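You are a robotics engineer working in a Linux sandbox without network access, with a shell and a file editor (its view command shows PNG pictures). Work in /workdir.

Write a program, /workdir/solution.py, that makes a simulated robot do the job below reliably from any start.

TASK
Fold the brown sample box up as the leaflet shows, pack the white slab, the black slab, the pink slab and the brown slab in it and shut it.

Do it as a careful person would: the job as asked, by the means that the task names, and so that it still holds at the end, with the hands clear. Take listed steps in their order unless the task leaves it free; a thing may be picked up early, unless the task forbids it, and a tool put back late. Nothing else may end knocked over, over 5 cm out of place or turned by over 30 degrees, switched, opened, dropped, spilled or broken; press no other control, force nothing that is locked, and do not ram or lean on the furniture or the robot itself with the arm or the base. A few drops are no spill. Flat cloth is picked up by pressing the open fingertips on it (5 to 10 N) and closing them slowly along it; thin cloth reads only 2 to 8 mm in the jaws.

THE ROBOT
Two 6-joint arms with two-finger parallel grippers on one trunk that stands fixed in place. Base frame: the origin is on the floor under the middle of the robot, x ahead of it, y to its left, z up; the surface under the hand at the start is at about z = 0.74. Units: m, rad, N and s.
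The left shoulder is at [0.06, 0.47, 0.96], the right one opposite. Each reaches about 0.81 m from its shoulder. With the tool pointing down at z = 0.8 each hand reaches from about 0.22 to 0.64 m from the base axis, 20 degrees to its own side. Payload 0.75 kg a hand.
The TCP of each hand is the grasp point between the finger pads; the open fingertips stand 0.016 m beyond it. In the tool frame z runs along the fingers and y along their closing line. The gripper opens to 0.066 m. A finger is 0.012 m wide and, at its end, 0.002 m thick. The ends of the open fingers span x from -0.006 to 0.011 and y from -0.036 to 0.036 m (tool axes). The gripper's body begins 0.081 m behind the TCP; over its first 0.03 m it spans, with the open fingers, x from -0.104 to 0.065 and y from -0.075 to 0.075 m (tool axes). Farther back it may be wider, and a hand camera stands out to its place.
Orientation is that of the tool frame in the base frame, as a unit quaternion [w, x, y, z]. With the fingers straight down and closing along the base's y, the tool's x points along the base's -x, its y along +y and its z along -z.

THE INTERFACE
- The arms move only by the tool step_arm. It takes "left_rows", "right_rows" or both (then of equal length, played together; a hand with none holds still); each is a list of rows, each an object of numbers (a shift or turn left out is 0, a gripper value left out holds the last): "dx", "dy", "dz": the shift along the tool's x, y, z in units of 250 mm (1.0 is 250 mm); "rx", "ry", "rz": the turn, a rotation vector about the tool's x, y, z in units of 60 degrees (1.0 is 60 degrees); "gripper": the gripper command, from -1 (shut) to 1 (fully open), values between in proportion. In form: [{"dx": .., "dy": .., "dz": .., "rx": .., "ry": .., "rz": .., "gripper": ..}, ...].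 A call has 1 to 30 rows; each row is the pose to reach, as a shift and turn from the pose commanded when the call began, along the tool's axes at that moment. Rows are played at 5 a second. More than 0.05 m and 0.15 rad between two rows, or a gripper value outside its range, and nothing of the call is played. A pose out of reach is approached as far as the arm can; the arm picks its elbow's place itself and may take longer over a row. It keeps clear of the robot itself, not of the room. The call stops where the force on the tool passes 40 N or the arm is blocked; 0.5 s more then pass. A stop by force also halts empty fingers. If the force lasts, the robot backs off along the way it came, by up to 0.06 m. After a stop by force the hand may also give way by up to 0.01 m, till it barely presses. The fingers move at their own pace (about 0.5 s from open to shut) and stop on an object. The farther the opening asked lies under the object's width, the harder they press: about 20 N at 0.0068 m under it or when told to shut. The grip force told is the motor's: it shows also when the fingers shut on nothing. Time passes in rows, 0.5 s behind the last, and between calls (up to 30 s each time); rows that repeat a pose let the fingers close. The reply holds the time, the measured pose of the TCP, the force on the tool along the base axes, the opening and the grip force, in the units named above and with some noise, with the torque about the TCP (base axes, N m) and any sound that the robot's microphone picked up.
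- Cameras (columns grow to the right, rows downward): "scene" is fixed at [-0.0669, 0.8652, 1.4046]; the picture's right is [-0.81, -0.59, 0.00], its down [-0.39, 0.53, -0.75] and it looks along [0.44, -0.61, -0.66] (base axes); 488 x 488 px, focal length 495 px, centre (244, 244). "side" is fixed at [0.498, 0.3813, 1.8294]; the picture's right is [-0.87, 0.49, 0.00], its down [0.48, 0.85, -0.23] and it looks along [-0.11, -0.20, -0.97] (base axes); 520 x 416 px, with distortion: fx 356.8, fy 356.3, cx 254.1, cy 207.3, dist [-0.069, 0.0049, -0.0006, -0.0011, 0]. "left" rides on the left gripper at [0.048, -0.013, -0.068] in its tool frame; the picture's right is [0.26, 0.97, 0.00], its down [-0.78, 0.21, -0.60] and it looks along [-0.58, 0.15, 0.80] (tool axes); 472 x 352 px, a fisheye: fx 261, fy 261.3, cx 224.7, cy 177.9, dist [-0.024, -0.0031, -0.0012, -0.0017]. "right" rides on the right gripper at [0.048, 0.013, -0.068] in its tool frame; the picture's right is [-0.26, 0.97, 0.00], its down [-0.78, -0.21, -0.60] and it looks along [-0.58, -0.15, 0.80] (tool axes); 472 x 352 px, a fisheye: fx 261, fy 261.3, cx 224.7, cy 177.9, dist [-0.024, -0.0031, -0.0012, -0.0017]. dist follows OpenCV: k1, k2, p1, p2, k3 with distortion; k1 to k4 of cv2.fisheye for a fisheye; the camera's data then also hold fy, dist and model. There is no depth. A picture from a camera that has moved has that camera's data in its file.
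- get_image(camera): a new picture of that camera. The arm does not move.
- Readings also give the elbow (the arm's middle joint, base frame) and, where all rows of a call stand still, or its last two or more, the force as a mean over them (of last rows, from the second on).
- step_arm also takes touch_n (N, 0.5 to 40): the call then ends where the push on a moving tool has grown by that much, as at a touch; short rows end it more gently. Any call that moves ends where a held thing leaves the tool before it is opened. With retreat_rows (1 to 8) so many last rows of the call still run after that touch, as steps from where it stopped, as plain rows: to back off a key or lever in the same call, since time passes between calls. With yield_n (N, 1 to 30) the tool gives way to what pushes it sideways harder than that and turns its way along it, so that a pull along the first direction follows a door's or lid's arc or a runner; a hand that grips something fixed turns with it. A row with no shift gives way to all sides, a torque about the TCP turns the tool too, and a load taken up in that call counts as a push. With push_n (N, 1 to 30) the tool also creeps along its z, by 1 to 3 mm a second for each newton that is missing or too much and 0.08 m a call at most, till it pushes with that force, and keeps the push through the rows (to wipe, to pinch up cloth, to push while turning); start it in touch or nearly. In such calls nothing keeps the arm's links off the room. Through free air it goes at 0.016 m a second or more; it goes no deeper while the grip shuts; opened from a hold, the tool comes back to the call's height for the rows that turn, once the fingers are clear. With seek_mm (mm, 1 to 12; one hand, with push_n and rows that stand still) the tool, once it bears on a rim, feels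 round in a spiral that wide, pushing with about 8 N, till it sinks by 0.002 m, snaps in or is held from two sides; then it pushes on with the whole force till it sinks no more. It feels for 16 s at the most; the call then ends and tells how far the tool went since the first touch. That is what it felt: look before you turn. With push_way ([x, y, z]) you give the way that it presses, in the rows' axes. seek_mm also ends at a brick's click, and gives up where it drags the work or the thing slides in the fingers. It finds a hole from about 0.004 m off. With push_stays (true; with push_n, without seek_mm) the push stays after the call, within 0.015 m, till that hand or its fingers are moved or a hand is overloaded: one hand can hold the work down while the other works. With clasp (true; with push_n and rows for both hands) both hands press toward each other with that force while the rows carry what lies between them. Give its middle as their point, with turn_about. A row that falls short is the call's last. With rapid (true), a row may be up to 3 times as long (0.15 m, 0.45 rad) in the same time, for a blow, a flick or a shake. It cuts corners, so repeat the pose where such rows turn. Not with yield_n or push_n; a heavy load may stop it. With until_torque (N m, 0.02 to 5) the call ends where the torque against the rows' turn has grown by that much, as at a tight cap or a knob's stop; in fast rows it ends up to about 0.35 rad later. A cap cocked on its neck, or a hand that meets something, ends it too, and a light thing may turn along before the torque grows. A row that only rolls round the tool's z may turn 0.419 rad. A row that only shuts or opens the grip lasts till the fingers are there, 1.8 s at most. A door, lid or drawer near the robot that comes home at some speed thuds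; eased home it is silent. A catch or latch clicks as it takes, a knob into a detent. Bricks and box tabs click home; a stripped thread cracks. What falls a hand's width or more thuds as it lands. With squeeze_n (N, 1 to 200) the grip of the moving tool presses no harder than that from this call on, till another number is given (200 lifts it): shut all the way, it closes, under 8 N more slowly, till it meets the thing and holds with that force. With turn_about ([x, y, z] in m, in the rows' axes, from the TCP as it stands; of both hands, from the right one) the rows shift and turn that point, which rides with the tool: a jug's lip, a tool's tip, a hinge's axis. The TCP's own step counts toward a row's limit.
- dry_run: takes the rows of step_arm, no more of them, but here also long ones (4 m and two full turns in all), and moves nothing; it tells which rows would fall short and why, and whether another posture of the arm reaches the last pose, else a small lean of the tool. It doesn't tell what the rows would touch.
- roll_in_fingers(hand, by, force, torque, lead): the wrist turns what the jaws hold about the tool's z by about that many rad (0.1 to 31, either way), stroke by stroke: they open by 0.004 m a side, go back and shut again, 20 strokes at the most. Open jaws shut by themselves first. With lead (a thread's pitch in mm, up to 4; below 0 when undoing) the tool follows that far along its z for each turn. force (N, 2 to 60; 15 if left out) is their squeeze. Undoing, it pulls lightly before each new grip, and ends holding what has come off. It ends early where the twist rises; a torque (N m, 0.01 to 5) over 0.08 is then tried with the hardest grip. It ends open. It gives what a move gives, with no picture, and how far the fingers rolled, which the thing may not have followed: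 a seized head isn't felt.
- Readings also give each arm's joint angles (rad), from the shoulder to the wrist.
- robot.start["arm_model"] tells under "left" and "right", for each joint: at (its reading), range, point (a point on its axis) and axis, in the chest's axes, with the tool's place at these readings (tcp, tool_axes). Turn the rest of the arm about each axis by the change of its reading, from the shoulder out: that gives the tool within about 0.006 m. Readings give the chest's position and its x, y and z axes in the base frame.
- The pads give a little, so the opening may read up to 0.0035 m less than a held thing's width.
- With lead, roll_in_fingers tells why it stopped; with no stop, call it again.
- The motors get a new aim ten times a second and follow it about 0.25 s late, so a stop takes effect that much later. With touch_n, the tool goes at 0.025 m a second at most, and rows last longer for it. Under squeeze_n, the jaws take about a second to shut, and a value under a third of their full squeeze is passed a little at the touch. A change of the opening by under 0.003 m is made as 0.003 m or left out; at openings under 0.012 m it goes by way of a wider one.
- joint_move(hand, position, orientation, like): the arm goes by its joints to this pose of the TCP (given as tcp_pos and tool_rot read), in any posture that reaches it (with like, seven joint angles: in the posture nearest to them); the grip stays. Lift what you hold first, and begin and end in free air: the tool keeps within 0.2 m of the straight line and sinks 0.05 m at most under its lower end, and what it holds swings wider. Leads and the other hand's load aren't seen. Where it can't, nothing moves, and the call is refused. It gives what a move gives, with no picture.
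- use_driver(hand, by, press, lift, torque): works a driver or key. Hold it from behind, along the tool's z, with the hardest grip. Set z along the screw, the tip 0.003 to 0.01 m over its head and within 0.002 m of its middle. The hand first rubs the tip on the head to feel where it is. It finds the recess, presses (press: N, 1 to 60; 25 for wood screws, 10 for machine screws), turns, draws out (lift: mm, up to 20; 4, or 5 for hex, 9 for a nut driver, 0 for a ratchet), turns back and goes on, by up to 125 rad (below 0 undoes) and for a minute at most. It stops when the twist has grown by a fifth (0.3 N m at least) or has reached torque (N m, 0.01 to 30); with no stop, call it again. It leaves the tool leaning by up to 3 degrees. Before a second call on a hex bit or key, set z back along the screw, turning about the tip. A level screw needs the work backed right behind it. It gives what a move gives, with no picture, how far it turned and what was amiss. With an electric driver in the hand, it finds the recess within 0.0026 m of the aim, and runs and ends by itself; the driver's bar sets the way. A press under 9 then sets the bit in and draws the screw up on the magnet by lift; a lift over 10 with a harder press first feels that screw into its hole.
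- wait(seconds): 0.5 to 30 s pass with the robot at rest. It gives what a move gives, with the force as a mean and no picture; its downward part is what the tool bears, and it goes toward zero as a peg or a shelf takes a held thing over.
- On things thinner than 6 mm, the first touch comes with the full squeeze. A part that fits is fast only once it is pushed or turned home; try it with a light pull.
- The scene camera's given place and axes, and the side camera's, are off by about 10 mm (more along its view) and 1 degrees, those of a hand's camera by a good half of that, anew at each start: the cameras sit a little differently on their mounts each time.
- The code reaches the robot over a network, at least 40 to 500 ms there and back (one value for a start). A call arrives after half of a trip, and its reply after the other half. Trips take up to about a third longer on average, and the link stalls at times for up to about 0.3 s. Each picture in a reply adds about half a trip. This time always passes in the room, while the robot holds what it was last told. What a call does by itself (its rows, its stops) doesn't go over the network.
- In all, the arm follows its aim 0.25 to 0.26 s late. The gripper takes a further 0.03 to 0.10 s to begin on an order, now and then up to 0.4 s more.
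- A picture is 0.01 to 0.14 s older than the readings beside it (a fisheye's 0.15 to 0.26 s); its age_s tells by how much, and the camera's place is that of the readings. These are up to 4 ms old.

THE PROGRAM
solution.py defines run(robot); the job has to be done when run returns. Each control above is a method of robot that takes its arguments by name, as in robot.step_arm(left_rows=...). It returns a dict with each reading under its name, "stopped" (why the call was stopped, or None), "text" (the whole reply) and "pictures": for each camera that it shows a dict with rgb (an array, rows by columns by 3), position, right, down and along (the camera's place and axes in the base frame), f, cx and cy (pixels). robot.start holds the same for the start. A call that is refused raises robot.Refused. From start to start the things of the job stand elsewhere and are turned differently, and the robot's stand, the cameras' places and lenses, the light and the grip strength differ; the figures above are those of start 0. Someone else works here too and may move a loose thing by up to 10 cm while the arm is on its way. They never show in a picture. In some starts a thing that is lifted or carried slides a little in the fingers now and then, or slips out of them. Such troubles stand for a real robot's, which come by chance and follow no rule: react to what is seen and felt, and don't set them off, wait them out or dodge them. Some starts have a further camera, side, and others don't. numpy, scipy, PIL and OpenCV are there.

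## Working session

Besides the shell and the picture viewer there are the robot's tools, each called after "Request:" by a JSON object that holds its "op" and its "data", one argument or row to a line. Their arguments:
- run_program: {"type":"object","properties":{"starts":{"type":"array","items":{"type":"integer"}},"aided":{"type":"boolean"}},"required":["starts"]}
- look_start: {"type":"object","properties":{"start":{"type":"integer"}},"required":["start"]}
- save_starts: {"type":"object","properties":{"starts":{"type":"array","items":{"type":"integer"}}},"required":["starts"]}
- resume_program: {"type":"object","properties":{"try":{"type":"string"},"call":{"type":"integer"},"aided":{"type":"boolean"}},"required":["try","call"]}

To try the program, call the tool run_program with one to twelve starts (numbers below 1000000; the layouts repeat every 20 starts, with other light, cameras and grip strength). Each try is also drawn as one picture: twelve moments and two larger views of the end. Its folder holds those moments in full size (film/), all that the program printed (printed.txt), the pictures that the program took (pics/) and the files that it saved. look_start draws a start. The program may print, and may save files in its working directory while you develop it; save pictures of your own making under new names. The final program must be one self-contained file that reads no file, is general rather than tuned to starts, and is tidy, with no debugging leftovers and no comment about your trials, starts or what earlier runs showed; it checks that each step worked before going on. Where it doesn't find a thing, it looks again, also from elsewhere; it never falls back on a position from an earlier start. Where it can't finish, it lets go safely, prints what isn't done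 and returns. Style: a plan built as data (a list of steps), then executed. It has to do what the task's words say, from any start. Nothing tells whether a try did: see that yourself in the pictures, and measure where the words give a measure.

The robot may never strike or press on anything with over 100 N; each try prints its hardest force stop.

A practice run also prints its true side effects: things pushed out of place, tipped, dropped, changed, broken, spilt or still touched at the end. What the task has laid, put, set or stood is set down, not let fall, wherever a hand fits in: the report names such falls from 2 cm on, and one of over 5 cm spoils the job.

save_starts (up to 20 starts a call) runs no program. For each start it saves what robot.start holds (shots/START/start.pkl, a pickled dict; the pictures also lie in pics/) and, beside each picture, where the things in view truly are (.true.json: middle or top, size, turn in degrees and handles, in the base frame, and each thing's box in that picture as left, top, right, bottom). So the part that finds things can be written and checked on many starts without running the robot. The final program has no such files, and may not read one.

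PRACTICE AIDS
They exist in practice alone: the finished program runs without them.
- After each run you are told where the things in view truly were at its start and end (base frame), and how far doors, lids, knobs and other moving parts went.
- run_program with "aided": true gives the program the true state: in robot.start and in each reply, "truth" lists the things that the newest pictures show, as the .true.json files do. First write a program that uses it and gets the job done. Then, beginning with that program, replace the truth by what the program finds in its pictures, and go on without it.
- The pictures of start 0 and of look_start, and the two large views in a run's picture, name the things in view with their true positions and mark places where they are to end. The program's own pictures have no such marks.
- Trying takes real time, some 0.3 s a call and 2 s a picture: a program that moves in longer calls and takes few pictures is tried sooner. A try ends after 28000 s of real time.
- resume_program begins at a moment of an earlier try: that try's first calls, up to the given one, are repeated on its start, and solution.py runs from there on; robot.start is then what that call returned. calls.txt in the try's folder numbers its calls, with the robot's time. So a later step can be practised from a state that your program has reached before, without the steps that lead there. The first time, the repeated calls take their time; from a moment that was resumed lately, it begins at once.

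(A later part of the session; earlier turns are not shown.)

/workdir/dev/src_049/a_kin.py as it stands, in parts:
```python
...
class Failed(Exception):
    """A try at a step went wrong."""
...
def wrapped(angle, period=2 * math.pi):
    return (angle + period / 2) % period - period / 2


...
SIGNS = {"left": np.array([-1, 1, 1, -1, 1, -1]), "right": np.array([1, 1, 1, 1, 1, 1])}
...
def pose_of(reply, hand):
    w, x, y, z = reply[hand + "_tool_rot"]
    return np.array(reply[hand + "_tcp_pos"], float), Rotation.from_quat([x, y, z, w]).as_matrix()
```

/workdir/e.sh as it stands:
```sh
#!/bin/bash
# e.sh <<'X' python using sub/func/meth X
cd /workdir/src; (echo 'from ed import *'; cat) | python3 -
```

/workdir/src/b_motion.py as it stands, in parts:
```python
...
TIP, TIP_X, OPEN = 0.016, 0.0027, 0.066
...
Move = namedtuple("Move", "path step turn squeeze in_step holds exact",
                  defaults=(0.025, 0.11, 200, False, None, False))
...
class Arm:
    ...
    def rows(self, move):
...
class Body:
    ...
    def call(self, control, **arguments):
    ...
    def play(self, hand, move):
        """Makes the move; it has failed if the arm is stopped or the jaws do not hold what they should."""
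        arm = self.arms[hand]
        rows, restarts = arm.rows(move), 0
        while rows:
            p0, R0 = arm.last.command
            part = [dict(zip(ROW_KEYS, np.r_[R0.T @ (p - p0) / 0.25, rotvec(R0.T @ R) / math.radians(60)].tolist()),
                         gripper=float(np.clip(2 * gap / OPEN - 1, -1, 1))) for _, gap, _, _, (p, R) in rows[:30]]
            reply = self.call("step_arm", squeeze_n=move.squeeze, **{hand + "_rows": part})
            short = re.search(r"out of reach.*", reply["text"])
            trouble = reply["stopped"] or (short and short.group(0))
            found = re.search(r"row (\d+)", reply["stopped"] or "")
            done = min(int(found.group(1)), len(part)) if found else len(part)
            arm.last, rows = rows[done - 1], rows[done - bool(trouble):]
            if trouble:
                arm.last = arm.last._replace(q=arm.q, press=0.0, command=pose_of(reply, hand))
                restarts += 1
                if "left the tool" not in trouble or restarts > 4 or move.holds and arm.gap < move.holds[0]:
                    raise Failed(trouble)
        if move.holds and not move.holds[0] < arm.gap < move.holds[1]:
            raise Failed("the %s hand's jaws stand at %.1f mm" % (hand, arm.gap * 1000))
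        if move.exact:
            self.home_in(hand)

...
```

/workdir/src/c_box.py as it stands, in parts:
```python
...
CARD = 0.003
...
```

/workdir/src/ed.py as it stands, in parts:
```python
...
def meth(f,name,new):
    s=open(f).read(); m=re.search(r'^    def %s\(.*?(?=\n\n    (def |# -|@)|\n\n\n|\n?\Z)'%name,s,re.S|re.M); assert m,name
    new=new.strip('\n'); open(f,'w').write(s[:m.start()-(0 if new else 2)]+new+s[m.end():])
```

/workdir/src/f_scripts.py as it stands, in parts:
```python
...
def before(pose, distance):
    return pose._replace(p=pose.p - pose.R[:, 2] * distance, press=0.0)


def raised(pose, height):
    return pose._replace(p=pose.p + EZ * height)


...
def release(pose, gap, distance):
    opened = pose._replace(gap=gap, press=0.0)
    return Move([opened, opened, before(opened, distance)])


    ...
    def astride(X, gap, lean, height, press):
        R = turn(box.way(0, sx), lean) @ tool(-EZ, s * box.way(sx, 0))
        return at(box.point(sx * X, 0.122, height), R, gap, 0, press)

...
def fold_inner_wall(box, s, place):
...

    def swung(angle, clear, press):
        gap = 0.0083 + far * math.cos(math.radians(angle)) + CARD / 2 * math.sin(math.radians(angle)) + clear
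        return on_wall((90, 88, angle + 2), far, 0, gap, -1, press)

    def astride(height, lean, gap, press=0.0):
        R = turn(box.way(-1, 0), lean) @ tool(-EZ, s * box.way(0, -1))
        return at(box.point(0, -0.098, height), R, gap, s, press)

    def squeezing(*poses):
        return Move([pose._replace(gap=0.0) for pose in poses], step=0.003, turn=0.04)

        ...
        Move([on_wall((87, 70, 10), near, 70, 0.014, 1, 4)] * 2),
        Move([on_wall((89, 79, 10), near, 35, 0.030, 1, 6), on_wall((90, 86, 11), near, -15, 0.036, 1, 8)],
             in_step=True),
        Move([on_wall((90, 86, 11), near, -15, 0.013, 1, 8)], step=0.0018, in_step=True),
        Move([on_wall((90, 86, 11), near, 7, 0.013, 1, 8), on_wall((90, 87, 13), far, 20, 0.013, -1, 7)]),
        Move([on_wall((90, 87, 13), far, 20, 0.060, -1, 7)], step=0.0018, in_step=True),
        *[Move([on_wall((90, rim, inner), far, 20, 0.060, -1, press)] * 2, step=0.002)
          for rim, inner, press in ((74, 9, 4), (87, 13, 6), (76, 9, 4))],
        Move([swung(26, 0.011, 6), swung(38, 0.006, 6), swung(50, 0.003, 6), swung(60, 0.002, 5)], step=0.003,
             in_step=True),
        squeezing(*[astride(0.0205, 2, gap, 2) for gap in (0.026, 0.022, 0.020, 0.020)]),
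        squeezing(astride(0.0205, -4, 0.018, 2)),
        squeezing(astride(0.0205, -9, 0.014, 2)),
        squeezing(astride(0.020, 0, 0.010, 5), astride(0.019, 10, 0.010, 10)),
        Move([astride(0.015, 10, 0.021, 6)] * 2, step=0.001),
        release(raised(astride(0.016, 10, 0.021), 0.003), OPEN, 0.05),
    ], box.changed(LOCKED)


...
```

```bash
cd /workdir/src; cat d_vision.py dev.py; cat mk.sh ../lg.sh
```

```text
# ---------------------------------------------------------------- pictures

def sample(image, uv):
    flat_uv = uv.reshape(len(uv), -1, 2).astype(np.float32)
    return cv2.remap(image, flat_uv[..., 0], flat_uv[..., 1], cv2.INTER_LINEAR).reshape(uv.shape[:-1])


def tints(rgb):
    """Red over green, green over blue and brightness, as logarithms."""
    return np.log(rgb + 4) @ np.float32([[1, 0, 1 / 3], [-1, 1, 1 / 3], [0, -1, 1 / 3]])


def normals(along, outward):
    n = np.stack([along[:, 1], -along[:, 0]], 1) / (np.linalg.norm(along, axis=1)[:, None] + 1e-9)
    return n * np.where(np.sum(n * outward, 1) < 0, -1, 1)[:, None]


class View:
    """A picture with its lens, the joint readings of its arm, and the features that tell card from wood."""

    def __init__(self, name, picture, joints=None, gap=OPEN):
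        self.name, self.lens, self.joints, self.gap = name, picture, joints, gap
        u, _, vt = np.linalg.svd(np.array([picture["right"], picture["down"], picture["along"]], float).T)
        self.told = (np.array(picture["position"], float), u @ vt)
        self.wobble = np.zeros(6)
        self.rgb = cv2.GaussianBlur(picture["rgb"].astype(np.float32), (0, 0), 0.7)
        self.log = np.log(self.rgb + 4)
        self.red = self.log @ np.float32([1, -1.3, 0.3])
        self.light = self.log.mean(2)
        warmth = cv2.GaussianBlur(self.log[..., 0] - self.log[..., 2], (0, 0), 1)
        self.warm = (warmth > 0.45 * np.percentile(warmth, 75)).astype(np.float32)
        self.wood = np.median(tints(self.rgb[(self.warm > 0) & (self.light > np.percentile(self.light, 55))]), 0)

    def free(self, mount):
        """1 where the picture is not hidden by the fingers."""
        free = np.ones(self.light.shape, np.float32)
        for s in (-1, 1) if mount else ():
            points = np.array([(TIP_X + a * (0.006 + 0.33 * d), s * (self.gap / 2 + b * (0.003 + 0.35 * d)), TIP - d)
                               for d in np.arange(-0.001, 0.075, 0.005) for a in (-1, 1) for b in (-0.1, 1)])
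            cv2.fillConvexPoly(free, cv2.convexHull(self.project(mount, points).astype(np.int32)), 0)
        return cv2.erode(free, np.ones((5, 5)))

    def pixels(self, q):
        """Where points given in the camera's own axes show."""
        lens, (x, y, z) = self.lens, np.moveaxis(q, -1, 0)
        if lens.get("model") == "fisheye":
            r = np.hypot(x, y) + 1e-12
            angle = np.arctan2(r, z)
            gain = angle * np.polyval(np.r_[1, lens["dist"][:4]][::-1], np.minimum(angle, 1.3) ** 2) / r
            u, v = x * gain, y * gain
        else:
            u, v = x / np.maximum(z, 0.01), y / np.maximum(z, 0.01)
            if lens.get("dist") is not None:
                k1, k2, p1, p2, k3 = lens["dist"]
                r2 = np.minimum(u * u + v * v, 2)
                gain = 1 + r2 * (k1 + r2 * (k2 + r2 * k3))
                u, v = (u * gain + 2 * p1 * u * v + p2 * (r2 + 2 * u * u),
                        v * gain + p1 * (r2 + 2 * v * v) + 2 * p2 * u * v)
        return np.stack([lens["f"] * u + lens["cx"], lens.get("fy", lens["f"]) * v + lens["cy"]], -1)

    def project(self, camera, points):
        return self.pixels((points - camera[0]) @ camera[1])


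def finger_outline():
    """Points, directions and outward ways of the open fingers' outline, in the tool's axes."""
    rows = []
    for s in (-1, 1):
        rows += [([x, s * .033, TIP], [1, 0, 0], [0, -s, 0]) for x in (.0003, .0027, .0052)]
        for d in np.arange(.003, .036, .003):
            rows.append(([-.0021 - .31 * d, s * (.033 + .07 * d), TIP - d], [-.31, s * .07, -1], [-1, -s, 0]))
            rows.append(([.0076 + .235 * d, s * (.0356 + .325 * d), TIP - d], [.235, s * .325, -1], [1, 0, 0]))
    return [np.array(column, float) for column in zip(*rows)]


def find_mount(view):
    """The hand camera's place and axes on the tool, from the open fingers in its picture, and how well they fit."""
    (points, along, outward), (p, R) = finger_outline(), fk(view.name, view.joints)
    place, axes = told = (R.T @ (view.told[0] - p), R.T @ view.told[1])
    image = view.rgb[..., 0].copy()
    uv = view.project(told, points)
    n = normals(view.project(told, points + along * .001) - uv, view.project(told, points + outward * .001) - uv)
    steps = np.arange(-.0165, .0166, .0015)
    shifts = np.array(np.meshgrid(steps, steps, steps * 1.3)).reshape(3, -1).T
    uv = view.project(told, points[None] - shifts[:, None])
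    place = place + shifts[np.clip(sample(image, uv + 3 * n) - sample(image, uv - 3 * n), -20, 40).sum(1).argmax()]
    for reach in (5, 3, 2):
        uv, d = view.project((place, axes), points), np.arange(-reach - 4, reach + 4.1, .25)
        rise = gaussian_filter1d(sample(image, uv[:, None] + d[:, None] * n[:, None]), 3, axis=1, order=1)[:, 16:-16]
        found, weight = uv + d[16:-16][rise.argmax(1)][:, None] * n, np.clip(rise.max(1) / 2 - .3, 0, 1)
        fit = least_squares(lambda t: np.sum((view.project((t, axes), points) - found) * n, 1) * weight, place,
                            loss="soft_l1", f_scale=0.5, x_scale=0.01)
        place = fit.x
    return place, axes, float(np.mean(weight * (np.abs(fit.fun) < 1)))


OUTLINE, FLUTES, CREASE, STEP = range(4)
# An arm's errors: its joints' zeros, its shoulder's place, and its camera's turn about the fingertips.
ARM_SPREAD = np.array([.035, .015, .015, .045, .035, .04, .008, .008, .005, .01, .01])
LENS_SPREAD = np.array([.015] * 3 + [.015] * 3)
# How far the pictures bear a model out: the weight of the evidence, and the share of its edges that are found.
Fit = namedtuple("Fit", "score share")
WOBBLE = {True: np.array([.0006] * 3 + [.0025] * 3), False: np.array([.0005] * 3 + [.0005] * 3)}


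class World:
    """What is known: the errors of arms and fixed cameras, the box's place, and the angle of each crease."""

    def __init__(self):
        self.x = {"box": np.zeros(3), "left": np.zeros(11), "right": np.zeros(11), "scene": np.zeros(6),
                  "side": np.zeros(6), **{name: np.zeros(1) for name in CREASES}}
        self.mount = {}

    def learn_mount(self, views):
        places, axes, _ = zip(*sorted(map(find_mount, views), key=lambda mount: -mount[2])[:3])
        self.mount[views[0].name] = (np.median(places, 0), axes[0])

    @property
    def box(self):
        return Shape(self.x["box"], {name: math.degrees(self.x[name][0]) for name in CREASES})

    @box.setter
    def box(self, shape):
        self.x.update({name: np.radians([angle]) for name, angle in shape.angles.items()}, box=shape.place.copy())

    def frames(self, x=None):
        x = x or self.x
        return fold(x["box"], {name: float(x[name][0]) for name in CREASES})

    def camera(self, view, x=None, wobble=None):
        error = (x or self.x)[view.name]
        if view.name in HANDS:
            p, R = fk(view.name, view.joints + error[:6])
            (place, axes), turned = self.mount[view.name], R @ Rx(error[9]) @ Ry(error[10])
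            t, R = p + error[6:9] + turned @ place, turned @ axes
        else:
            t, R = view.told[0] + error[:3], rot(error[3:]) @ view.told[1]
        wobble = view.wobble if wobble is None else wobble
        return t + wobble[:3], rot(wobble[3:]) @ R

    def edges(self, view, x=None):
        """The model's edges as the view should show them: points in the blank, pixels, and their kind."""
        frames, camera = self.frames(x), self.camera(view, x)
        middle, along = carry(frames, MARK), carry(frames, MARK_ALONG, True)
        face = carry(frames, np.tile(EZ, (len(MARK), 1)), True)
        out, sight = np.cross(along, face), middle - camera[0]
        far = np.linalg.norm(sight, axis=1)
        across = np.cross(along, sight)
        across *= (np.sign(np.sum(across * out, 1)) / np.linalg.norm(across, axis=1))[:, None]
        lift = np.where(MARK_CREASE, -np.sign(np.sum(face * sight, 1)), np.sign(np.sum(face * across, 1)))
        run = view.project(camera, middle + along * .003) - view.project(camera, middle - along * .003)
        fluted = (~MARK_CREASE & (np.abs(MARK_ALONG[:, 1]) > 0.8) & (out[:, 2] > 0.5)
                  & (np.sum(out * sight, 1) < -0.5 * far) & (np.linalg.norm(run, axis=1) > 4.5))
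        lift = lift * ~fluted
        points = middle + face * (lift * CARD / 2)[:, None]
        seen = first_hit(frames, camera[0], middle) * far > far - 0.005
        beyond, before = (first_hit(frames, camera[0], points + s * across * 0.005) for s in (1, -1))
        free = np.isinf(beyond) != np.isinf(before)
        across = np.where((free & np.isinf(before))[:, None], -across, across)
        bent = np.array([0] + [abs((x or self.x)[name][0]) for name in CREASES])[MARK_PANEL] > 0.35
        kind = np.select([fluted, free, MARK_CREASE & ~bent], [FLUTES, OUTLINE, CREASE], STEP)
        slit = (kind == STEP) & ~MARK_CREASE & (np.abs(np.minimum(beyond, 9) - np.minimum(before, 8)) * far < 0.012)
        uv = view.project(camera, points)
        n = normals(run, view.project(camera, points + across * .002) - uv)
        inside = np.all((uv > 3) & (uv < np.array(view.red.shape[::-1]) - 4), axis=1)
        local = MARK + EZ * (lift * CARD / 2)[:, None]
        return SimpleNamespace(use=seen & ~slit & inside, points=points, across=across, uv=uv, run=run, n=n, kind=kind,
                               points_at=lambda x: carry(self.frames(x), local))

    def slab_edges(self, view, name):
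        """The slab's outline as the view should show it."""
        camera, place = self.camera(view), self.x[name]
        points = on_slab(place, SLAB_MARK)
        facing = np.einsum("nij,nj->ni", SLAB_FACES @ Rz(place[2]).T, camera[0] - points) > 0
        uv = view.project(camera, points)
        run = view.project(camera, on_slab(place, SLAB_MARK + 0.005 * np.cross(*SLAB_FACES.swapaxes(0, 1)))) - uv
        return SimpleNamespace(use=facing[:, 0] != facing[:, 1], uv=uv, run=run, n=normals(run, uv - uv.mean(0)),
                               kind=np.full(len(uv), OUTLINE), points_at=lambda x: on_slab(x[name], SLAB_MARK))

    def match(self, view, thing, reach):
        """Looks across each of the thing's edges, up to `reach` pixels, for the place that looks most like it."""
        edges = self.edges(view) if thing == "box" else self.slab_edges(view, thing)
        d = np.arange(-reach - 4, reach + 4.1, 0.5)
        line = edges.uv[:, None] + d[:, None] * edges.n[:, None]
        run = edges.run * np.maximum(1, 4 / (np.linalg.norm(edges.run, axis=1) + 1e-6))[:, None]

        def profile(image):
            return sum(sample(image, line + a * run[:, None]) for a in (-.6, -.3, 0, .3, .6)) / 5

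        visible = view.free(self.mount.get(view.name))
        if thing == "box":
            light, kind, visible = profile(view.light), edges.kind[:, None], visible * view.warm
            outline = -gaussian_filter1d(profile(view.red), 3, axis=1, order=1) / 0.0035
            crease = gaussian_filter1d(light, 3, axis=1, order=2) / 0.003
            step = np.abs(gaussian_filter1d(light, 2.5, axis=1, order=1)) / 0.015
            ripple = np.std([sample(view.light, line + a * run[:, None]) for a in np.linspace(-.9, .9, 7)], 0)
            flutes = -gaussian_filter1d(ripple, 3, axis=1, order=2) / 0.0012
            answer = np.choose(kind, [outline, flutes, crease, step])
        else:
            stone = np.clip(profile((tints(view.rgb) - view.wood)[..., :2] @ np.float32(SLABS[thing].apart)), 0, 1)
            answer = -gaussian_filter1d(stone, 3, axis=1, order=1) / 0.04
        clear = (minimum_filter1d(profile(visible), 15, axis=1) > 0.95) & edges.use[:, None]
        d, answer = d[8:-8], (answer * clear)[:, 8:-8]
        best = np.argmax(np.minimum(answer, 1.5 + 0.1 * answer) * np.exp(-0.5 * (d / reach) ** 2), 1)
        edges.weight = np.clip(answer[np.arange(len(best)), best] - 0.3, 0, 1) * ((edges.kind < CREASE) | (reach <= 6))
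        edges.found, edges.clear = edges.uv + d[best][:, None] * edges.n, clear[:, clear.shape[1] // 2]
        edges.view, edges.hangs_on = view, [view.name, thing] + CREASES * (thing == "box")
        return edges

    def misses(self, edges, x=None, wobble=None):
        uv = edges.view.project(self.camera(edges.view, x, wobble), edges.points_at(x or self.x))
        return np.sum((uv - edges.found) * edges.n, 1)

    def fit(self, views, priors, reaches=(12, 8, 5, 3, 2)):
        """Fits the named unknowns (name: (mean, spread)) to the edges in the views."""
        things = [name for name in priors if name in SLABS] or ["box"]
        slots = [(name, i) for name in priors for i in range(len(self.x[name]))]
        mean = np.concatenate([np.broadcast_to(m, len(self.x[name])) for name, (m, _) in priors.items()])
        firm = np.concatenate([np.broadcast_to(s, len(self.x[name])) for name, (_, s) in priors.items()]
                              + [WOBBLE[view.name in HANDS] for view in views]) ** -2.0
        for reach in reaches:
            matches = [self.match(view, thing, reach) for view in views for thing in things]
            for _ in range(2):
                H, g = np.diag(firm), firm * np.concatenate(
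                    [np.concatenate([self.x[name] for name in priors]) - mean] + [view.wobble for view in views])
                for edges in matches:
                    miss = self.misses(edges)
                    J = np.zeros((len(miss), len(firm)))
                    for j, (name, i) in enumerate(slots):
                        if name in edges.hangs_on:
                            x = dict(self.x, **{name: self.x[name] + 1e-5 * np.eye(len(self.x[name]))[i]})
                            J[:, j] = (self.misses(edges, x) - miss) / 1e-5
                    for i in range(6):
                        J[:, len(slots) + 6 * views.index(edges.view) + i] = (self.misses(
                            edges, wobble=edges.view.wobble + 1e-5 * np.eye(6)[i]) - miss) / 1e-5
                    weight = edges.weight / (1 + (miss / max(1, reach / 3)) ** 2) / max(1, reach / 4)
                    H, g = H + J.T @ (J * weight[:, None]), g + J.T @ (weight * miss)
                move = -np.linalg.solve(H, g)
                for j, (name, i) in enumerate(slots):
                    self.x[name] = self.x[name] + move[j] * np.eye(len(self.x[name]))[i]
                for k, view in enumerate(views):
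                    view.wobble = view.wobble + move[len(slots) + 6 * k:][:6]
        return self.tally(matches)

    def tally(self, matches, within=1.5):
        found = np.concatenate([(edges.weight > 0.2) & (np.abs(self.misses(edges)) < within) for edges in matches])
        plain = np.concatenate([edges.clear & (edges.kind != CREASE) for edges in matches])
        good, seen = found.sum(), (found | plain).sum()
        return Fit(good - 1.3 * (seen - good), good / max(30, seen))

    def settle(self, views, guesses, loose):
        """Finds the box's shape, starting from the guesses, of which the first is the likeliest. The loose creases
< truncated 29 characters >f them."""
        def refined(shape, reaches):
            self.box = shape
            for view in views:
                view.wobble = np.zeros(6)
            priors = {name: (self.x[name].copy(), 0.15 if name in loose else 0.04)
                      for name in CREASES if name in loose or shape.may_give(name)}
            return self.fit(views, dict(priors, box=(shape.place, (0.01, 0.01, 0.05))), reaches), self.box

        def evidence(shape):
            self.box = shape
            return self.tally([self.match(view, "box", 3) for view in views], 2.5).score

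        def best(first, *others):
            other = max(others, key=lambda result: result[0], default=first)
            return other if other[0].score > first[0].score + 4 * len(views) else first

        shape = swung = refined(best(*(refined(guess, (16, 10, 6, 3, 2)) for guess in guesses))[1], (3, 2))[1]
        for name in loose:
            swung = max((swung.changed({name: angle}) for angle in np.arange(0, 106, 3.0)), key=evidence)
        fit, self.box = best(refined(shape, (3, 2)), refined(swung, (6, 3, 2)))
        return fit

    def spot_slab(self, view, name, middle, span, foot=BOARD):
        """How well the best place within `span` of a point fits the slab's colour and size, and that place."""
        cell, camera = 0.002, self.camera(view)
        steps = np.arange(-span - 0.05, span + 0.05, cell)
        grid = np.dstack(np.meshgrid(middle[0] + steps, middle[1] + steps, [foot + SLAB_SIZE[2]])).astype(float)
        uv = view.project(camera, grid).astype(np.float32)
        top = cv2.remap(cv2.GaussianBlur(view.rgb, (0, 0), 1), uv[..., 0], uv[..., 1], cv2.INTER_LINEAR)
        free = sample(view.free(self.mount.get(view.name)), uv) * ((grid - camera[0]) @ camera[1][:, 2] > 0)
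        tint, light = tints(cv2.GaussianBlur(top, (0, 0), 2)) - view.wood, tints(top)[..., 2]
        grain = np.abs(light - cv2.GaussianBlur(light, (0, 0), 1.5))
        speckle = cv2.medianBlur(np.uint8(grain.clip(0, 1) * 255), 7) / 255
        look = np.dstack([tint, np.minimum(speckle, 0.03)])
        alike = np.exp(-0.5 * np.sum(((look - SLABS[name].look) / LOOK_SPREAD) ** 2, 2)) * free
        stone = np.clip(tint[..., :2] @ SLABS[name].apart, 0, 1) * free * (tint[..., 2] > SLABS[name].look[2] - 0.6)
        spots, best = np.dstack(np.meshgrid(*[np.arange(-30, 31) * cell] * 2)), (-1, None)
        for yaw in np.radians(np.arange(0, 180, 7.5)):
            beyond = np.max(np.abs(spots @ Rz(yaw)[:2, :2]) - SLAB_SIZE[:2] / 2, 2)
            inside, ring = beyond < -0.002, (beyond > 0.004) & (beyond < 0.016)
            score = (cv2.filter2D(alike, -1, inside / inside.sum())
                     - cv2.filter2D(np.maximum(alike, stone), -1, ring / ring.sum()))[25:-25, 25:-25]
            row, column = np.unravel_index(score.argmax(), score.shape)
            if score[row, column] > best[0]:
                best = (score[row, column], np.r_[grid[row + 25, column + 25, :2], yaw, foot])
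        return best

    def sweep(self, views, places, width=0.008):
        """How well the box's outline, as it is folded now, fits each of the places (x, y, turn)."""
        total, here = np.zeros(len(places)), self.x["box"]
        for view in views:
            edges, camera = self.edges(view), self.camera(view)
            pick = np.flatnonzero((edges.kind == OUTLINE) & (edges.use | (view.name not in HANDS)))[::2]
            if not len(pick):
                continue
            blur = width * view.lens["f"] / np.linalg.norm(camera[0] - [here[0], here[1], TABLE]) / 2
            warm = cv2.GaussianBlur(view.warm, (0, 0), blur)
            red = cv2.GaussianBlur(view.red * view.warm, (0, 0), blur) / (warm + 1e-3)
            pairs = np.concatenate([edges.points[pick] + s * width * edges.across[pick] for s in (-1, 1)])
            pairs = pairs - flat(here)
            for turn in np.unique(places[:, 2]):
                rows = np.flatnonzero(places[:, 2] == turn)
                uv = view.project(camera, (pairs @ Rz(turn - here[2]).T)[None] + (places[rows] * [1, 1, 0])[:, None])
                (a, b), (wa, wb) = np.split(sample(red, uv), 2, 1), np.split(sample(warm, uv) > 0.7, 2, 1)
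                total[rows] += np.sum(np.clip((a - b) / 0.03, -1, 1) * wa * wb - 0.1 * ~wa, 1)
        return total

    def search(self, views, middle, span, turn_span, step=0.008, turn_step=0.05):
        shifts = np.arange(-span, span + 1e-6, step)
        places = middle + np.array(np.meshgrid(shifts, shifts, np.arange(-turn_span, turn_span + 1e-6, turn_step))
                                   ).reshape(3, -1).T
        self.x["box"] = np.array(middle, float)
        scores = self.sweep(views, places, step)
        self.x["box"] = places[scores.argmax()]
        return scores.max()


# ================= development harness (not part of the final program)
import pickle, base64, time, traceback
np.set_printoptions(linewidth=200, suppress=True, precision=1)
TRUE = {'left side': 'side-', 'right side': 'side+', 'left front ear': 'front ear-', 'right front ear': 'front ear+', 'left back ear': 'back ear-', 'right back ear': 'back ear+',
        'front wall': 'front', 'wall top': 'rim', 'inner wall': 'inner', 'back wall': 'back', 'lid': 'lid', 'lid flap': 'flap', 'left lid wing': 'wing-', 'right lid wing': 'wing+'}
ABBR = {'side-': 'S-', 'side+': 'S+', 'front ear-': 'FE-', 'front ear+': 'FE+', 'back ear-': 'BE-', 'back ear+': 'BE+', 'front': 'F', 'rim': 'R', 'inner': 'I', 'back': 'B', 'lid': 'L', 'flap': 'FL', 'wing-': 'W-', 'wing+': 'W+'}
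class Spy:
    def __init__(self, robot):
        self.r, self.n, self.start, self.Refused, self.truth, self.heard = robot, 0, robot.start, robot.Refused, {}, ''
        self.note(robot.start)
    def note(self, r):
        self.truth.update({t['name']: t for t in r.get('truth', [])})
        self.heard += ' '.join(re.findall(r'heard: .*', r.get('text', '')))
        if r.get('stopped') and LOG: log('  STOP@%d' % self.n, r['stopped'][:110])
    def __getattr__(self, k):
        f = getattr(self.r, k)
        def call(*a, **kw):
            r = f(*a, **kw); self.n += 1; self.note(r); return r
        return call
LOG = open('log.txt', 'w') if 'run' in globals() and not globals().get('OFFLINE') else None
def log(*a):
    LOG.write(' '.join(map(str, a)) + '\n'); LOG.flush()
class Dev(Job):
    KEEP = ('moved', 'packed', 'doubts_')
    def __init__(self, robot):
        super().__init__(Spy(robot)); self.spy = self.body.robot; self.nsaved = 0; self.shown = {}; self.gauge = None; self.title = 'start'; self.t0 = time.time(); self.doubts_ = None
        play = self.body.play
        def logged(hand, move):
            self.depth += 1
            try: play(hand, move)
            finally:
                self.depth -= 1; note(hand, 'in' if self.inside else 'free')
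                if self.inside and not self.depth: self.say('  .', hand)
        self.joint_log = []; self.depth = 0; travel = self.body.travel
        def note(hand, kind):
            a = self.arms[hand]; self.joint_log.append((hand, kind, self.title, a.last.q.copy(), a.last.side.copy(), a.last.press, a.bias.copy(), a.q.copy(), a.gap, tuple(a.last.command), np.r_[self.body.reply[hand + '_wrist_force'], self.body.reply[hand + '_torque']]))
        def travelled(hand, q): travel(hand, q); note(hand, 'travel')
        self.body.play = logged; self.body.travel = travelled; self.inside = False
        if STATE:
            d = pickle.loads(base64.b64decode(STATE))
            self.spy.n, self.gauge = d['n'], d['gauge']; self.spy.truth = {**d['truth'], **self.spy.truth}
            self.world.x.update(d['x']); self.world.mount = d['mount']
            for k, v in d.get('more', {}).items(): setattr(self, k, v)
            for h, a in self.arms.items(): a.bias, a.last = d['arms'][h][0], Row(*d['arms'][h][1])
    def mark(self):
        pickle.dump(dict(n=self.spy.n, gauge=self.gauge, truth=self.spy.truth, x=self.world.x, mount=self.world.mount, more={k: getattr(self, k, None) for k in self.KEEP},
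                         arms={h: (a.bias, tuple(a.last)) for h, a in self.arms.items()}), open('mark_%d.pkl' % self.spy.n, 'wb'))
    def play(self, hand, moves):
        self.inside = True
        try: super().play(hand, moves)
        finally: self.inside = False
    def tplace(self):
        b = self.spy.truth['brown sample box']; return np.array([b['centre'][0], b['centre'][1], math.radians(b['yaw'])])
    def tangles(self):
        A = {n: self.spy.truth['brown sample box ' + k]['now'] for k, n in TRUE.items() if 'brown sample box ' + k in self.spy.truth}
        if self.title == 'shut the lid' and 'lid' in A:
            l = self.spy.truth['brown sample box lid']; v = np.subtract(l['centre'], l['pivot']) @ Rz(self.tplace()[2])
            A['back'] = (math.degrees(math.atan2(v[2], v[1])) + 60) % 360 - 60 - A['lid']
        return A
    def tbox(self):
        if 'brown sample box' not in self.spy.truth: return None
        if self.gauge is None: self.gauge = self.tplace(), self.world.x['box'].copy()
        t0, b0 = self.gauge
        return self.world.box.changed(self.tangles(), b0 + np.r_[(Rz(b0[2] - t0[2]) @ flat(self.tplace() - t0))[:2], (self.tplace() - t0)[2]])
    def say(self, tag, hand='left'):
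        a = self.arms[hand]; s = ''
        if 'brown sample box' in self.spy.truth:
            b = self.spy.truth['brown sample box']; A = self.tangles()
            s = 'box %d,%d y%d' % (*(np.array(b['centre'][:2]) * 1000).round(), b['yaw']) + (' t%d' % b['tilt'] if b['tilt'] else '')
            s += ''.join(' %s=%.0f' % (ABBR[k], v) for k, v in A.items() if abs(v - self.shown.get(k, 0)) > 2.5)
            self.shown.update({k: v for k, v in A.items() if abs(v - self.shown.get(k, 0)) > 2.5})
        if tag == '  .': tag += ' e%s F%s g%.1f' % (((a.pose_at(a.q, 0).p - a.aim.p) * 1000).round().astype(int), np.round(self.body.reply[hand + '_wrist_force']).astype(int), a.gap * 1000) + ('/%d' % g if (g := self.body.reply[hand + '_grasp_force']) > 3 else '')
        if tag.startswith('  .') and self.title == 'shut the lid' and (t := self.tbox()):
            P = a.pose_at(a.q, a.gap); tips = sorted((P.p + P.R @ [TIP_X, k * a.gap / 2, TIP] for k in (1, -1)), key=lambda p: -p[1])
            (u, v), tip = [((p - t.frames[n][1]) @ t.frames[n][0] - [0, .3295, -.0015]) * 1000 for p, n in zip(tips, ('lid', 'flap'))], t.on('flap', (0, .373))
            s += ' a%.0f(%+.0f) b%.0f(%+.0f) tip %.0f,%.0f' % (-u[1], -u[2], v[1], -v[2], t.own(tip)[1] * 1000, (tip[2] - TABLE) * 1000)
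        log(tag, '|', s, self.spy.heard); self.spy.heard = ''
    def keep(self, tag, views, **more):
        t = self.tbox(); self.nsaved += 1
        pickle.dump(dict(tag=tag, title=self.title, views=[(v.name, v.lens, v.joints, v.gap) for v in views], x={k: x.copy() for k, x in self.world.x.items()}, mount=dict(self.world.mount),
                         true=t and (t.place, t.angles), truth=dict(self.spy.truth), **more), open('views_%03d.pkl' % self.nsaved, 'wb'))
    def picture(self, camera):
        v = super().picture(camera); self.recent = (getattr(self, 'recent', []) + [v])[-8:]; return v
    def survey(self, guesses, loose=(), sure=True):
        settle = self.world.settle
        def watched(views, guesses, loose):
            fit = settle(views, guesses, loose); b, t = self.world.box, self.tbox()
            self.keep('survey', views, guesses=[(g.place, g.angles) for g in guesses], loose=list(loose))
            self.say('  survey#%d q%.2f %s' % (self.nsaved, fit.share, ' '.join('%s%.0f' % (ABBR[k], b.angles[k]) for k in loose)) + (' d%s %s' % (((b.place - t.place) * [1000, 1000, 57]).round().astype(int),
                     ' '.join('%s%+.0f' % (ABBR[k], b.angles[k] - t.angles[k]) for k in CREASES if abs(b.angles[k] - t.angles[k]) > 4)) if t else ''))
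            return fit
        self.world.settle = watched
        try: return super().survey(guesses, loose, sure)
        finally: del self.world.settle
    def find_box(self, guesses):
        g = super().find_box(guesses); t = self.tbox(); self.keep('find', self.recent[-2:], guesses=[(g.place, g.angles) for g in guesses])
        self.say('  find#%d %s' % (self.nsaved, t and (g[0].place - t.place) * [1000, 1000, 57])); return g
    def look_closely(self):
        o = self.world.x['box'].copy(); r = super().look_closely(); r2 = (self.world.x['box'] - o) * [1000, 1000, 57]; self.keep('standoff', self.recent[-1:]); self.say('  standoff#%d %s %s q%.2f' % (self.nsaved, r, r2, self.world.tally([self.world.match(self.recent[-1], 'box', 2)]).share)); return r
    def slab(self, name):
        t = self.spy.truth.get(name + ' slab')
        return '%s est %s' % (name, self.world.x[name] * [1000, 1000, 57.3, 1000]) + (' true %s y%d t%d' % (np.array(t['centre']) * 1000, t['yaw'], t['tilt']) if t else '')
    def see_slab(self, hand, name):
        old = self.world.x[name].copy()
        try: return super().see_slab(hand, name)
        finally: self.keep('see', self.recent[-1:], name=name, old=old); self.say('  see#%d %s %s' % (self.nsaved, hand, self.slab(name)))
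    def seek_slab(self, name, places):
        try: return super().seek_slab(name, places)
        finally: self.keep('seek', self.recent[-2:], name=name); self.say('  seek#%d %s' % (self.nsaved, self.slab(name)))
def run(robot):
    W = Dev(robot); steps = plan()
    def wrap(step):
        def do(job, step_, leave):
            W.title = step.title; W.mark(); log('== %s (mark %d, %.0f s)' % (step.title, W.spy.n, time.time() - W.t0))
            try: return step.do(job, step, leave)
            except Failed as e: log('  FAILED', e); raise Failed('@%d ' % W.spy.n + str(e)[-90:])
            finally:
                if step.stage == 'slabs' and W.knows_slabs(): W.keep('slabs', W.recent[-6:]); [log('  ', W.slab(k)) for k in SLABS]
        return step._replace(do=do)
    try:
        if not STATE:
            fit = W.find_blank(); W.tbox(); W.keep('blank', W.recent[-7:]); W.say('calib %.2f %s efforts %.1f %.1f' % (fit.share, W.world.x['left'] * 1000, W.effort(1), W.effort(-1)))
        steps = [wrap(s) for s in plan()]
        if STATE and FROM: steps = steps[next(i for i, s in enumerate(steps) if s.stage == FROM):]
        steps = steps[:next((i + 1 for i, s in enumerate(steps) if s.title == UNTIL), len(steps))]
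        execute(W, steps); print('DONE', end=' ')
    except (Failed, Lost) as e: print('STOPPED', e)
    except Exception: print(traceback.format_exc()[-900:])
    pickle.dump(W.joint_log, open('joints.pkl', 'wb')); W.picture('scene'); W.say('end'); print('%d calls %.0f s' % (W.spy.n, time.time() - W.t0))
UNTIL = FROM = None
#!/bin/bash
# mk.sh 'python body' [run mark]
cd /workdir/src
echo "$1" > x_exp.py
python3 b.py x_exp.py $2 $3
#!/bin/bash
# lg.sh [run] [from title]
cd /workdir/runs; r=$(ls -d *${1:-_start}* | tail -1); echo $r
awk -v t="${2:-==}" 'index($0,t){p=1} p' $r/log.txt | grep -v "standoff.*True" | cut -c1-170
```

```bash
cd /workdir; ./lg.sh 070_start0 "fold the inner wall down" | head -60; echo; ./lg.sh 070_start4 "fold the inner wall down" | head -40; ./lg.sh 070_start13 "fold the inner wall down" | head -32 | tail -16; ./lg.sh 070_start18 "fold the inner wall down" | head -32 | tail -16
```

```text
070_start0
== fold the inner wall down (mark 369, 841 s)
  . e[ 1  0 -1] F[0 0 5] g24.1 | box 358,350 y-2 
  . e[ 1  1 -2] F[ 4 -5  4] g2.0/20 | box 358,352 y-2 
  . e[-2  0 -1] F[-9 -2  7] g2.2/20 | box 355,345 y-2 S+=79 FE-=111 FE+=107 F=93 R=50 I=16 
  . e[-2  0 -1] F[-4  2  9] g16.6/5 | box 355,347 y-2 S-=80 R=57 
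  . e[-1 -3  2] F[-13   7  21] g35.2 | box 356,347 y-2 S-=88 S+=87 FE+=112 R=70 I=24 
  . e[0 0 1] F[-7  7 20] g11.1 | box 356,351 y-2 R=73 
  . e[-1  2  1] F[ 3  1 19] g12.2 | box 356,351 y-2 R=68 I=32 
  . e[0 3 0] F[-2  3  2] g60.5 | box 356,353 y-2 S-=90 
  . e[-1  2 -4] F[ 2 -1 -4] g60.3 | box 355,353 y-3 S-=85 FE-=98 FE+=89 F=88 I=26 
  . e[-1  4 -4] F[ 7 -1  9] g60.1 | box 356,353 y-2 S-=89 FE+=93 F=91 R=74 I=33 
  . e[-3  3 -4] F[-4  1 -7] g60.3 | box 354,353 y-3 S-=86 FE-=94 FE+=91 R=68 I=26 
  STOP@385 stopped in row 20 (left hand): the held thing left the tool; the commanded pose is now the measured one
  . e[-2  2 -3] F[-5  4  2] g30.7 | box 354,350 y-2 S-=90 S+=90 FE-=90 R=97 I=51 
  . e[1 1 1] F[-2  4 -1] g21.8/18 | box 357,349 y-1 t1 I=63 
  . e[1 0 2] F[-10   7   2] g20.4/19 | box 357,347 y-2 t1 
  . e[ 1 -1  3] F[-9  8  2] g19.9/18 | box 355,346 y-1 R=94 I=67 
  . e[1 1 2] F[ 8 -6  6] g22.6/19 | box 356,346 y-2 R=88 I=73 
  . e[ 1 -4  5] F[ 3 -6 15] g24.2/8 | box 356,346 y-2 
  . e[ 2 -2  4] F[-3  0 -7] g65.5 | box 357,358 y-2 S-=76 S+=80 FE-=82 FE+=81 F=52 R=55 I=41 
  survey#37 q0.90 F52 R78 I16 d[0 1 0] R+24 I-25 | box 357,358 y-2 
== fold the inner wall down (mark 402, 915 s)
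  . e[ 1 -1  0] F[ 9  0 -5] g23.7 | box 357,358 y-2 
  . e[ 0 -1  0] F[9 0 0] g2.1/19 | box 357,360 y-2 
  . e[-1 -1  0] F[-8 -2  7] g2.0/20 | box 357,378 y-2 t1 FE-=90 F=64 
  . e[ 0 -1  1] F[-1  2  7] g16.9/5 | box 357,378 y-2 FE-=87 F=57 I=45 
  . e[ 1 -5 10] F[-11   7  27] g33.7 | box 357,378 y-2 FE+=84 I=48 
  . e[ 0 -2  2] F[-4  6 18] g11.4 | box 356,378 y-2 S-=90 S+=90 FE-=98 FE+=90 R=67 I=52 
  . e[ 1 -1  6] F[-2  5 29] g12.0 | box 356,378 y-2 R=56 I=64 
  . e[1 0 7] F[-8  4 10] g59.2 | box 356,378 y-2 FE-=101 FE+=93 F=59 
  . e[-3  1 -3] F[ 0  0 -7] g59.5 | box 354,378 y-2 FE-=96 FE+=90 R=64 I=52 
  . e[-5  2 -5] F[1 0 4] g59.5 | box 354,378 y-2 S-=76 S+=80 FE-=82 FE+=81 F=52 R=55 I=41 
  . e[-4  1 -5] F[-3  2 -8] g59.5 | box 354,378 y-2 
  . e[-3  1 -3] F[-6  4  5] g30.9 | box 354,390 y-2 F=47 R=50 
  . e[2 1 3] F[ 2  5 12] g13.9/20 | box 356,386 y-1 F=60 R=33 I=24 
  . e[1 2 2] F[-8 10 12] g11.4/19 | box 356,386 y-1 R=28 
  . e[1 2 3] F[-7 11 12] g8.3/20 | box 356,382 y-1 R=20 I=18 
  . e[1 3 7] F[ 4  2 22] g11.1/20 | box 357,376 y-1 FE-=84 FE+=85 F=74 R=26 I=21 
  . e[-4  2 -5] F[ 5 -3  5] g20.2/4 | box 355,379 y-2 S+=77 F=71 R=34 I=30 
  . e[ 0 -1 -2] F[-2  1 -9] g66.0 | box 355,380 y-2 FE-=82 FE+=81 F=52 R=38 
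  survey#39 q0.93 F53 R22 I49 d[0 0 0] R-16 I+19 BE-+8 | box 355,380 y-2 
== fold the inner wall down (mark 435, 988 s)
  . e[ 0  1 -1] F[ 1 -1 -4] g25.1 | box 355,380 y-2 
  . e[1 1 0] F[2 0 0] g2.1/20 | box 357,380 y-1 
  . e[ 1  3 -2] F[-14   6   5] g2.1/20 | box 365,352 y-3 
  . e[-1  0 -3] F[-2  1 -7] g20.2 | box 365,351 y-3 
  survey#41 q0.96  d[-1  1  0] F+4 R-18 I+14 FE-+4 | box 365,351 y-3 
  . e[0 0 1] F[-3  0  3] g24.1 | box 365,351 y-3 
  . e[-1  1  1] F[-6  1  2] g2.0/20 | box 364,351 y-3 
  . e[-1  0  0] F[-9 -1  7] g2.1/19 | box 365,366 y-3 t1 FE-=92 FE+=86 F=68 R=52 I=41 
  . e[0 0 2] F[-2  1 10] g17.5/6 | box 365,366 y-3 FE-=90 F=64 R=49 I=48 
  STOP@466 stopped in row 15 (left hand): the force on the tool passed its limit at 40 N (the readings are from after the
  . e[0 0 0] F[ 6 -6  7] g35.4 | box 366,366 y-3 FE-=87 FE+=82 F=61 I=51 
  . e[2 0 7] F[-1  0 -8] g35.7 | box 366,366 y-3 FE-=82 F=55 I=41 
  . e[1 2 5] F[-2  2 -8] g45.8 | box 366,366 y-3 F=52 
  find#43 [-1.9  5.3 -0.5] | box 366,366 y-3 
  survey#44 q0.96 F54 R33 I57 d[0 1 0] R-17 I+17 FE-+5 | box 366,366 y-3 
  FAILED stopped in row 15 (left hand): the force on the tool passed its limit at 40 N (the readings are from after the stop); the commanded pose is now the measured one
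== fold the inner wall down (mark 482, 1057 s)

070_start4
== fold the inner wall down (mark 374, 868 s)
  . e[-1  2 -1] F[ 0  0 -9] g23.7 | box 348,341 y-3 
  . e[-1  2 -2] F[ 2 -1 -1] g1.9/22 | box 348,342 y-3 
  . e[-2  1 -1] F[-9 -2  8] g2.2/23 | box 348,338 y-3 S+=80 FE-=110 FE+=105 F=93 R=51 I=16 
  . e[-1  2 -1] F[0 1 6] g16.3/4 | box 348,340 y-3 S-=80 R=60 
  . e[-1 -2  6] F[-14   9  23] g35.2 | box 348,340 y-3 S-=85 S+=85 FE+=112 R=67 I=20 
  . e[0 2 3] F[-11  10  22] g14.1 | box 349,343 y-3 S-=89 S+=89 R=77 
  . e[1 2 2] F[ 2 -4 15] g12.2 | box 349,343 y-3 I=22 
  . e[0 4 0] F[-5  4  0] g59.6 | box 349,346 y-3 BE-=87 
  . e[-1  4 -4] F[-1  2 -7] g59.6 | box 347,347 y-4 S-=86 FE-=98 FE+=91 F=89 R=73 I=18 
  . e[-1  3 -3] F[ 5 -2  9] g59.6 | box 348,346 y-3 S-=90 R=84 I=23 
  . e[-3  4 -5] F[-2  1 -9] g59.6 | box 347,346 y-4 S-=87 FE-=93 R=77 I=18 
  . e[-3  3 -2] F[-6  7  9] g31.1 | box 347,342 y-3 S-=90 R=98 I=50 
  . e[-2  4 -2] F[-4  6  3] g22.2/22 | box 348,344 y-3 FE-=90 I=62 
  . e[-1  3 -2] F[-10   8   5] g19.2/20 | box 348,343 y-3 R=90 I=73 
  . e[-2  2 -2] F[-10   9   5] g15.2/23 | box 348,343 y-3 R=77 I=92 
  . e[-2  3  0] F[ 8 -9  4] g14.4/22 | box 348,343 y-3 R=69 I=105 
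  . e[-4  5 -6] F[ 1 -2  4] g21.5 | box 348,350 y-3 R=79 I=100 
  . e[-2  1 -4] F[-2  0 -9] g65.9 | box 348,350 y-3 
  survey#37 q0.87 F96 R112 I70 d[ 0  1 -1] F+6 R+33 I-31 | box 348,350 y-3 
== click the tabs in (mark 408, 945 s)
  . e[1 0 1] F[ 4 -1  8] g65.9 | box 348,350 y-3 
  . e[1 0 1] F[ 8 -4 20] g65.5 | box 348,350 y-3 R=83 I=96 heard: click, click
  . e[1 1 0] F[ 7 -4 34] g65.1 | box 348,350 y-3 R=89 I=90 
  . e[-1  0 -1] F[ -2   2 -10] g65.9 | box 347,350 y-3 
  survey#39 q0.91 F90 d[ 1  1 -1]  | box 347,350 y-3 
== raise the back wall (mark 424, 968 s)
  . e[ 0  0 -1] F[12 -8 -7] g34.8 | box 347,350 y-3 
  . e[-1  1  0] F[11 -7 -2] g8.5/23 | box 347,352 y-3 
  . e[-1  1 -1] F[ 9  0 -4] g8.9/23 | box 348,384 y-3 t37 B=21 
  . e[-2  0 -1] F[-12  -3   3] g10.0/23 | box 347,399 y-3 t43 
  . e[-1 -1 -2] F[-11  -6   4] g9.6/22 | box 348,410 y-3 t53 BE+=85 B=40 
  . e[0 0 1] F[-10  -8   7] g9.2/23 | box 352,455 y-2 t83 BE+=89 B=79 
  . e[0 1 3] F[-12  10  12] g8.5/22 | box 345,353 y-2 BE+=82 B=23 
  . e[3 2 3] F[-11  14   9] g8.5/22 | box 377,224 y-1 
  . e[ 0  2 -1] F[-2  2 -9] g39.6 | box 377,224 y-1 
  survey#41 q0.92 B25 L1 d[-1  1  0] R-11 I+11 | box 377,224 y-1 L=4 
== press the tabs home (mark 449, 1012 s)
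  . e[1 0 1] F[ 3 -3  6] g65.5 | box 377,224 y-1 
  . e[-1  1 -2] F[-7  6  3] g10.2/18 | box 363,358 y-3 t4 R=70 I=108 B=-2 
  . e[-1  1 -1] F[ 9 -8  5] g10.5/27 | box 363,357 y-3 R=75 
  . e[-4  3 -6] F[ 3 -2  6] g21.9 | box 363,362 y-3 R=78 I=101 
  . e[-1 -1 -1] F[-1 -1 -9] g66.0 | box 363,369 y-3 
  survey#40 q0.88 F96 R110 I72 d[0 0 0] F+7 R+32 I-30 | box 363,369 y-3 
== click the tabs in (mark 427, 1084 s)
  . e[1 0 0] F[ 3 -1  6] g66.0 | box 363,369 y-3 
  . e[1 0 0] F[ 8 -4 18] g65.7 | box 363,369 y-3 R=83 I=96 heard: click, click
  . e[ 0  1 -1] F[ 1  2 26] g65.4 | box 363,369 y-3 R=90 I=90 
  . e[-1  1 -1] F[-1  1 -8] g66.0 | box 363,369 y-3 
  survey#42 q0.89 F90 d[0 1 0] R-14 I+13 | box 363,369 y-3 
== raise the back wall (mark 443, 1111 s)
  . e[ 0  0 -1] F[-1  0  5] g35.1 | box 363,369 y-3 
  . e[ 0  1 -1] F[ 2 -2  8] g8.4/27 | box 363,371 y-3 
  . e[0 1 0] F[-10  -3   1] g8.7/26 | box 366,403 y-4 t38 B=20 
  . e[ 1 -1  0] F[-8 -4  2] g9.3/27 | box 367,418 y-4 t45 B=24 
  . e[-1  1 -1] F[-9  8  5] g10.2/20 | box 356,350 y-4 t4 R=70 I=107 
  . e[0 1 0] F[10 -8  6] g10.0/33 | box 357,349 y-5 R=80 I=100 heard: click, click
  . e[-4  3 -7] F[ 2 -3  4] g21.6 | box 357,354 y-5 
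  . e[ 0  0 -1] F[-1  1 -9] g66.0 | box 357,363 y-5 
  survey#47 q0.90 F94 R96 I83 d[1 1 0] F+4 R+15 I-16 | box 357,363 y-5 
== raise the back wall (mark 468, 1036 s)
  . e[0 0 0] F[ 2  0 -7] g35.0 | box 357,363 y-5 
  . e[ 0 -2  0] F[ 1 -1 -1] g8.4/33 | box 358,361 y-5 
  . e[1 0 1] F[-12  -2   2] g8.4/32 | box 362,392 y-6 t39 B=23 
  . e[1 0 2] F[-10  -4   4] g8.8/33 | box 363,406 y-6 t46 BE-=86 B=27 
  . e[ 0 -1  0] F[-9 -5  2] g8.8/33 | box 364,420 y-6 t56 BE+=85 B=41 
  . e[1 0 1] F[-4 -4  5] g8.6/33 | box 369,465 y-6 t85 BE+=89 B=81 
  . e[ 1 -1  1] F[-8  7  7] g8.4/33 | box 358,362 y-5 t1 BE+=81 R=77 I=103 B=23 
  . e[1 0 1] F[-8 12  5] g8.4/32 | box 382,228 y0 
  . e[ 0  0 -1] F[ 0  2 -7] g40.2 | box 382,227 y0 
  survey#49 q0.88 B24 L2 d[-1  2  0] W-+6 | box 382,227 y0 L=3 
```

```bash
cd /workdir; ./e.sh <<'E'
meth('b_motion.py','travel','''    def set_out(self, hand, row):
        """Commands a row by the joints, whatever was commanded before."""
        position, axes = row.command
        return self.call("joint_move", hand=hand, position=position.tolist(),
                         orientation=np.roll(Rotation.from_matrix(axes).as_quat(), 1).tolist(),
                         like=np.insert(row.q * SIGNS[hand], 2, 0).tolist())

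    def travel(self, hand, q):
        """Goes through free air to a posture, straight in the joints."""
        arm = self.arms[hand]
        arm.nudge = np.zeros(6)
        row = arm.row(arm.last, q, arm.last.gap, 0.0)
        reply = self.set_out(hand, row)
        arm.last = row
        if reply["stopped"] or np.abs(wrapped(arm.q - q)).max() > 0.3:
            arm.last = row._replace(q=arm.q, command=pose_of(reply, hand) if reply["stopped"] else row.command)
            raise Failed(reply["stopped"] or "the %s arm took another posture" % hand)
''')
sub('b_motion.py','''            arm.last, rows = rows[done - 1], rows[done - bool(trouble):]
            if trouble:
                arm.last = arm.last._replace(q=arm.q, press=0.0, command=pose_of(reply, hand))
                restarts += 1
                if "left the tool" not in trouble or restarts > 4 or move.holds and arm.gap < move.holds[0]:
                    raise Failed(trouble)
''','''            arm.last, rows = rows[done - 1], rows[done - bool(trouble):]
            if trouble:
                restarts += 1
                if ("left the tool" not in trouble or restarts > 4 or move.holds and arm.gap < move.holds[0]
                        or self.set_out(hand, arm.last)["stopped"]):
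                    arm.last = arm.last._replace(q=arm.q, press=0.0, command=pose_of(self.reply, hand))
                    raise Failed(trouble)
''')
sub('f_scripts.py','''    def swung(angle, clear, press):
        gap = 0.0083 + far * math.cos(math.radians(angle)) + CARD / 2 * math.sin(math.radians(angle)) + clear
        return on_wall((90, 88, angle + 2), far, 0, gap, -1, press)
''','''    def swung(angle, along, clear, press):
        gap = 0.0083 + along * math.cos(math.radians(angle)) + CARD / 2 * math.sin(math.radians(angle)) + clear
        return on_wall((90, 88, angle + 2), along, 0, gap, -1, press)
''')
sub('f_scripts.py','''        Move([swung(26, 0.011, 6), swung(38, 0.006, 6), swung(50, 0.003, 6), swung(60, 0.002, 5)], step=0.003,
             in_step=True),
        squeezing(*[astride(0.0205, 2, gap, 2) for gap in (0.026, 0.022, 0.020, 0.020)]),
        squeezing(astride(0.0205, -4, 0.018, 2)),
        squeezing(astride(0.0205, -9, 0.014, 2)),
        squeezing(astride(0.020, 0, 0.010, 5), astride(0.019, 10, 0.010, 10)),
        Move([astride(0.015, 10, 0.021, 6)] * 2, step=0.001),
        release(raised(astride(0.016, 10, 0.021), 0.003), OPEN, 0.05),
''','''        Move([swung(26, far, 0.011, 6), swung(38, far, 0.006, 6), swung(50, 0.040, 0.003, 6),
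              swung(60, 0.043, 0.002, 5)], step=0.003, in_step=True),
        squeezing(*[astride(0.015, 2, gap, 2) for gap in (0.028, 0.024, 0.022, 0.022)]),
        squeezing(astride(0.015, -4, 0.019, 2)),
        squeezing(astride(0.015, -9, 0.014, 2)),
        squeezing(astride(0.015, 0, 0.010, 5), astride(0.014, 10, 0.010, 10)),
        Move([astride(0.010, 10, 0.021, 6)] * 2, step=0.001),
        release(raised(astride(0.011, 10, 0.021), 0.003), OPEN, 0.05),
''')
E
cd src; ./mk.sh "UNTIL='click the tabs in'; FROM='lock'; TRIES=1" 070_start0 369
```

```text
070_start0 call 369
```

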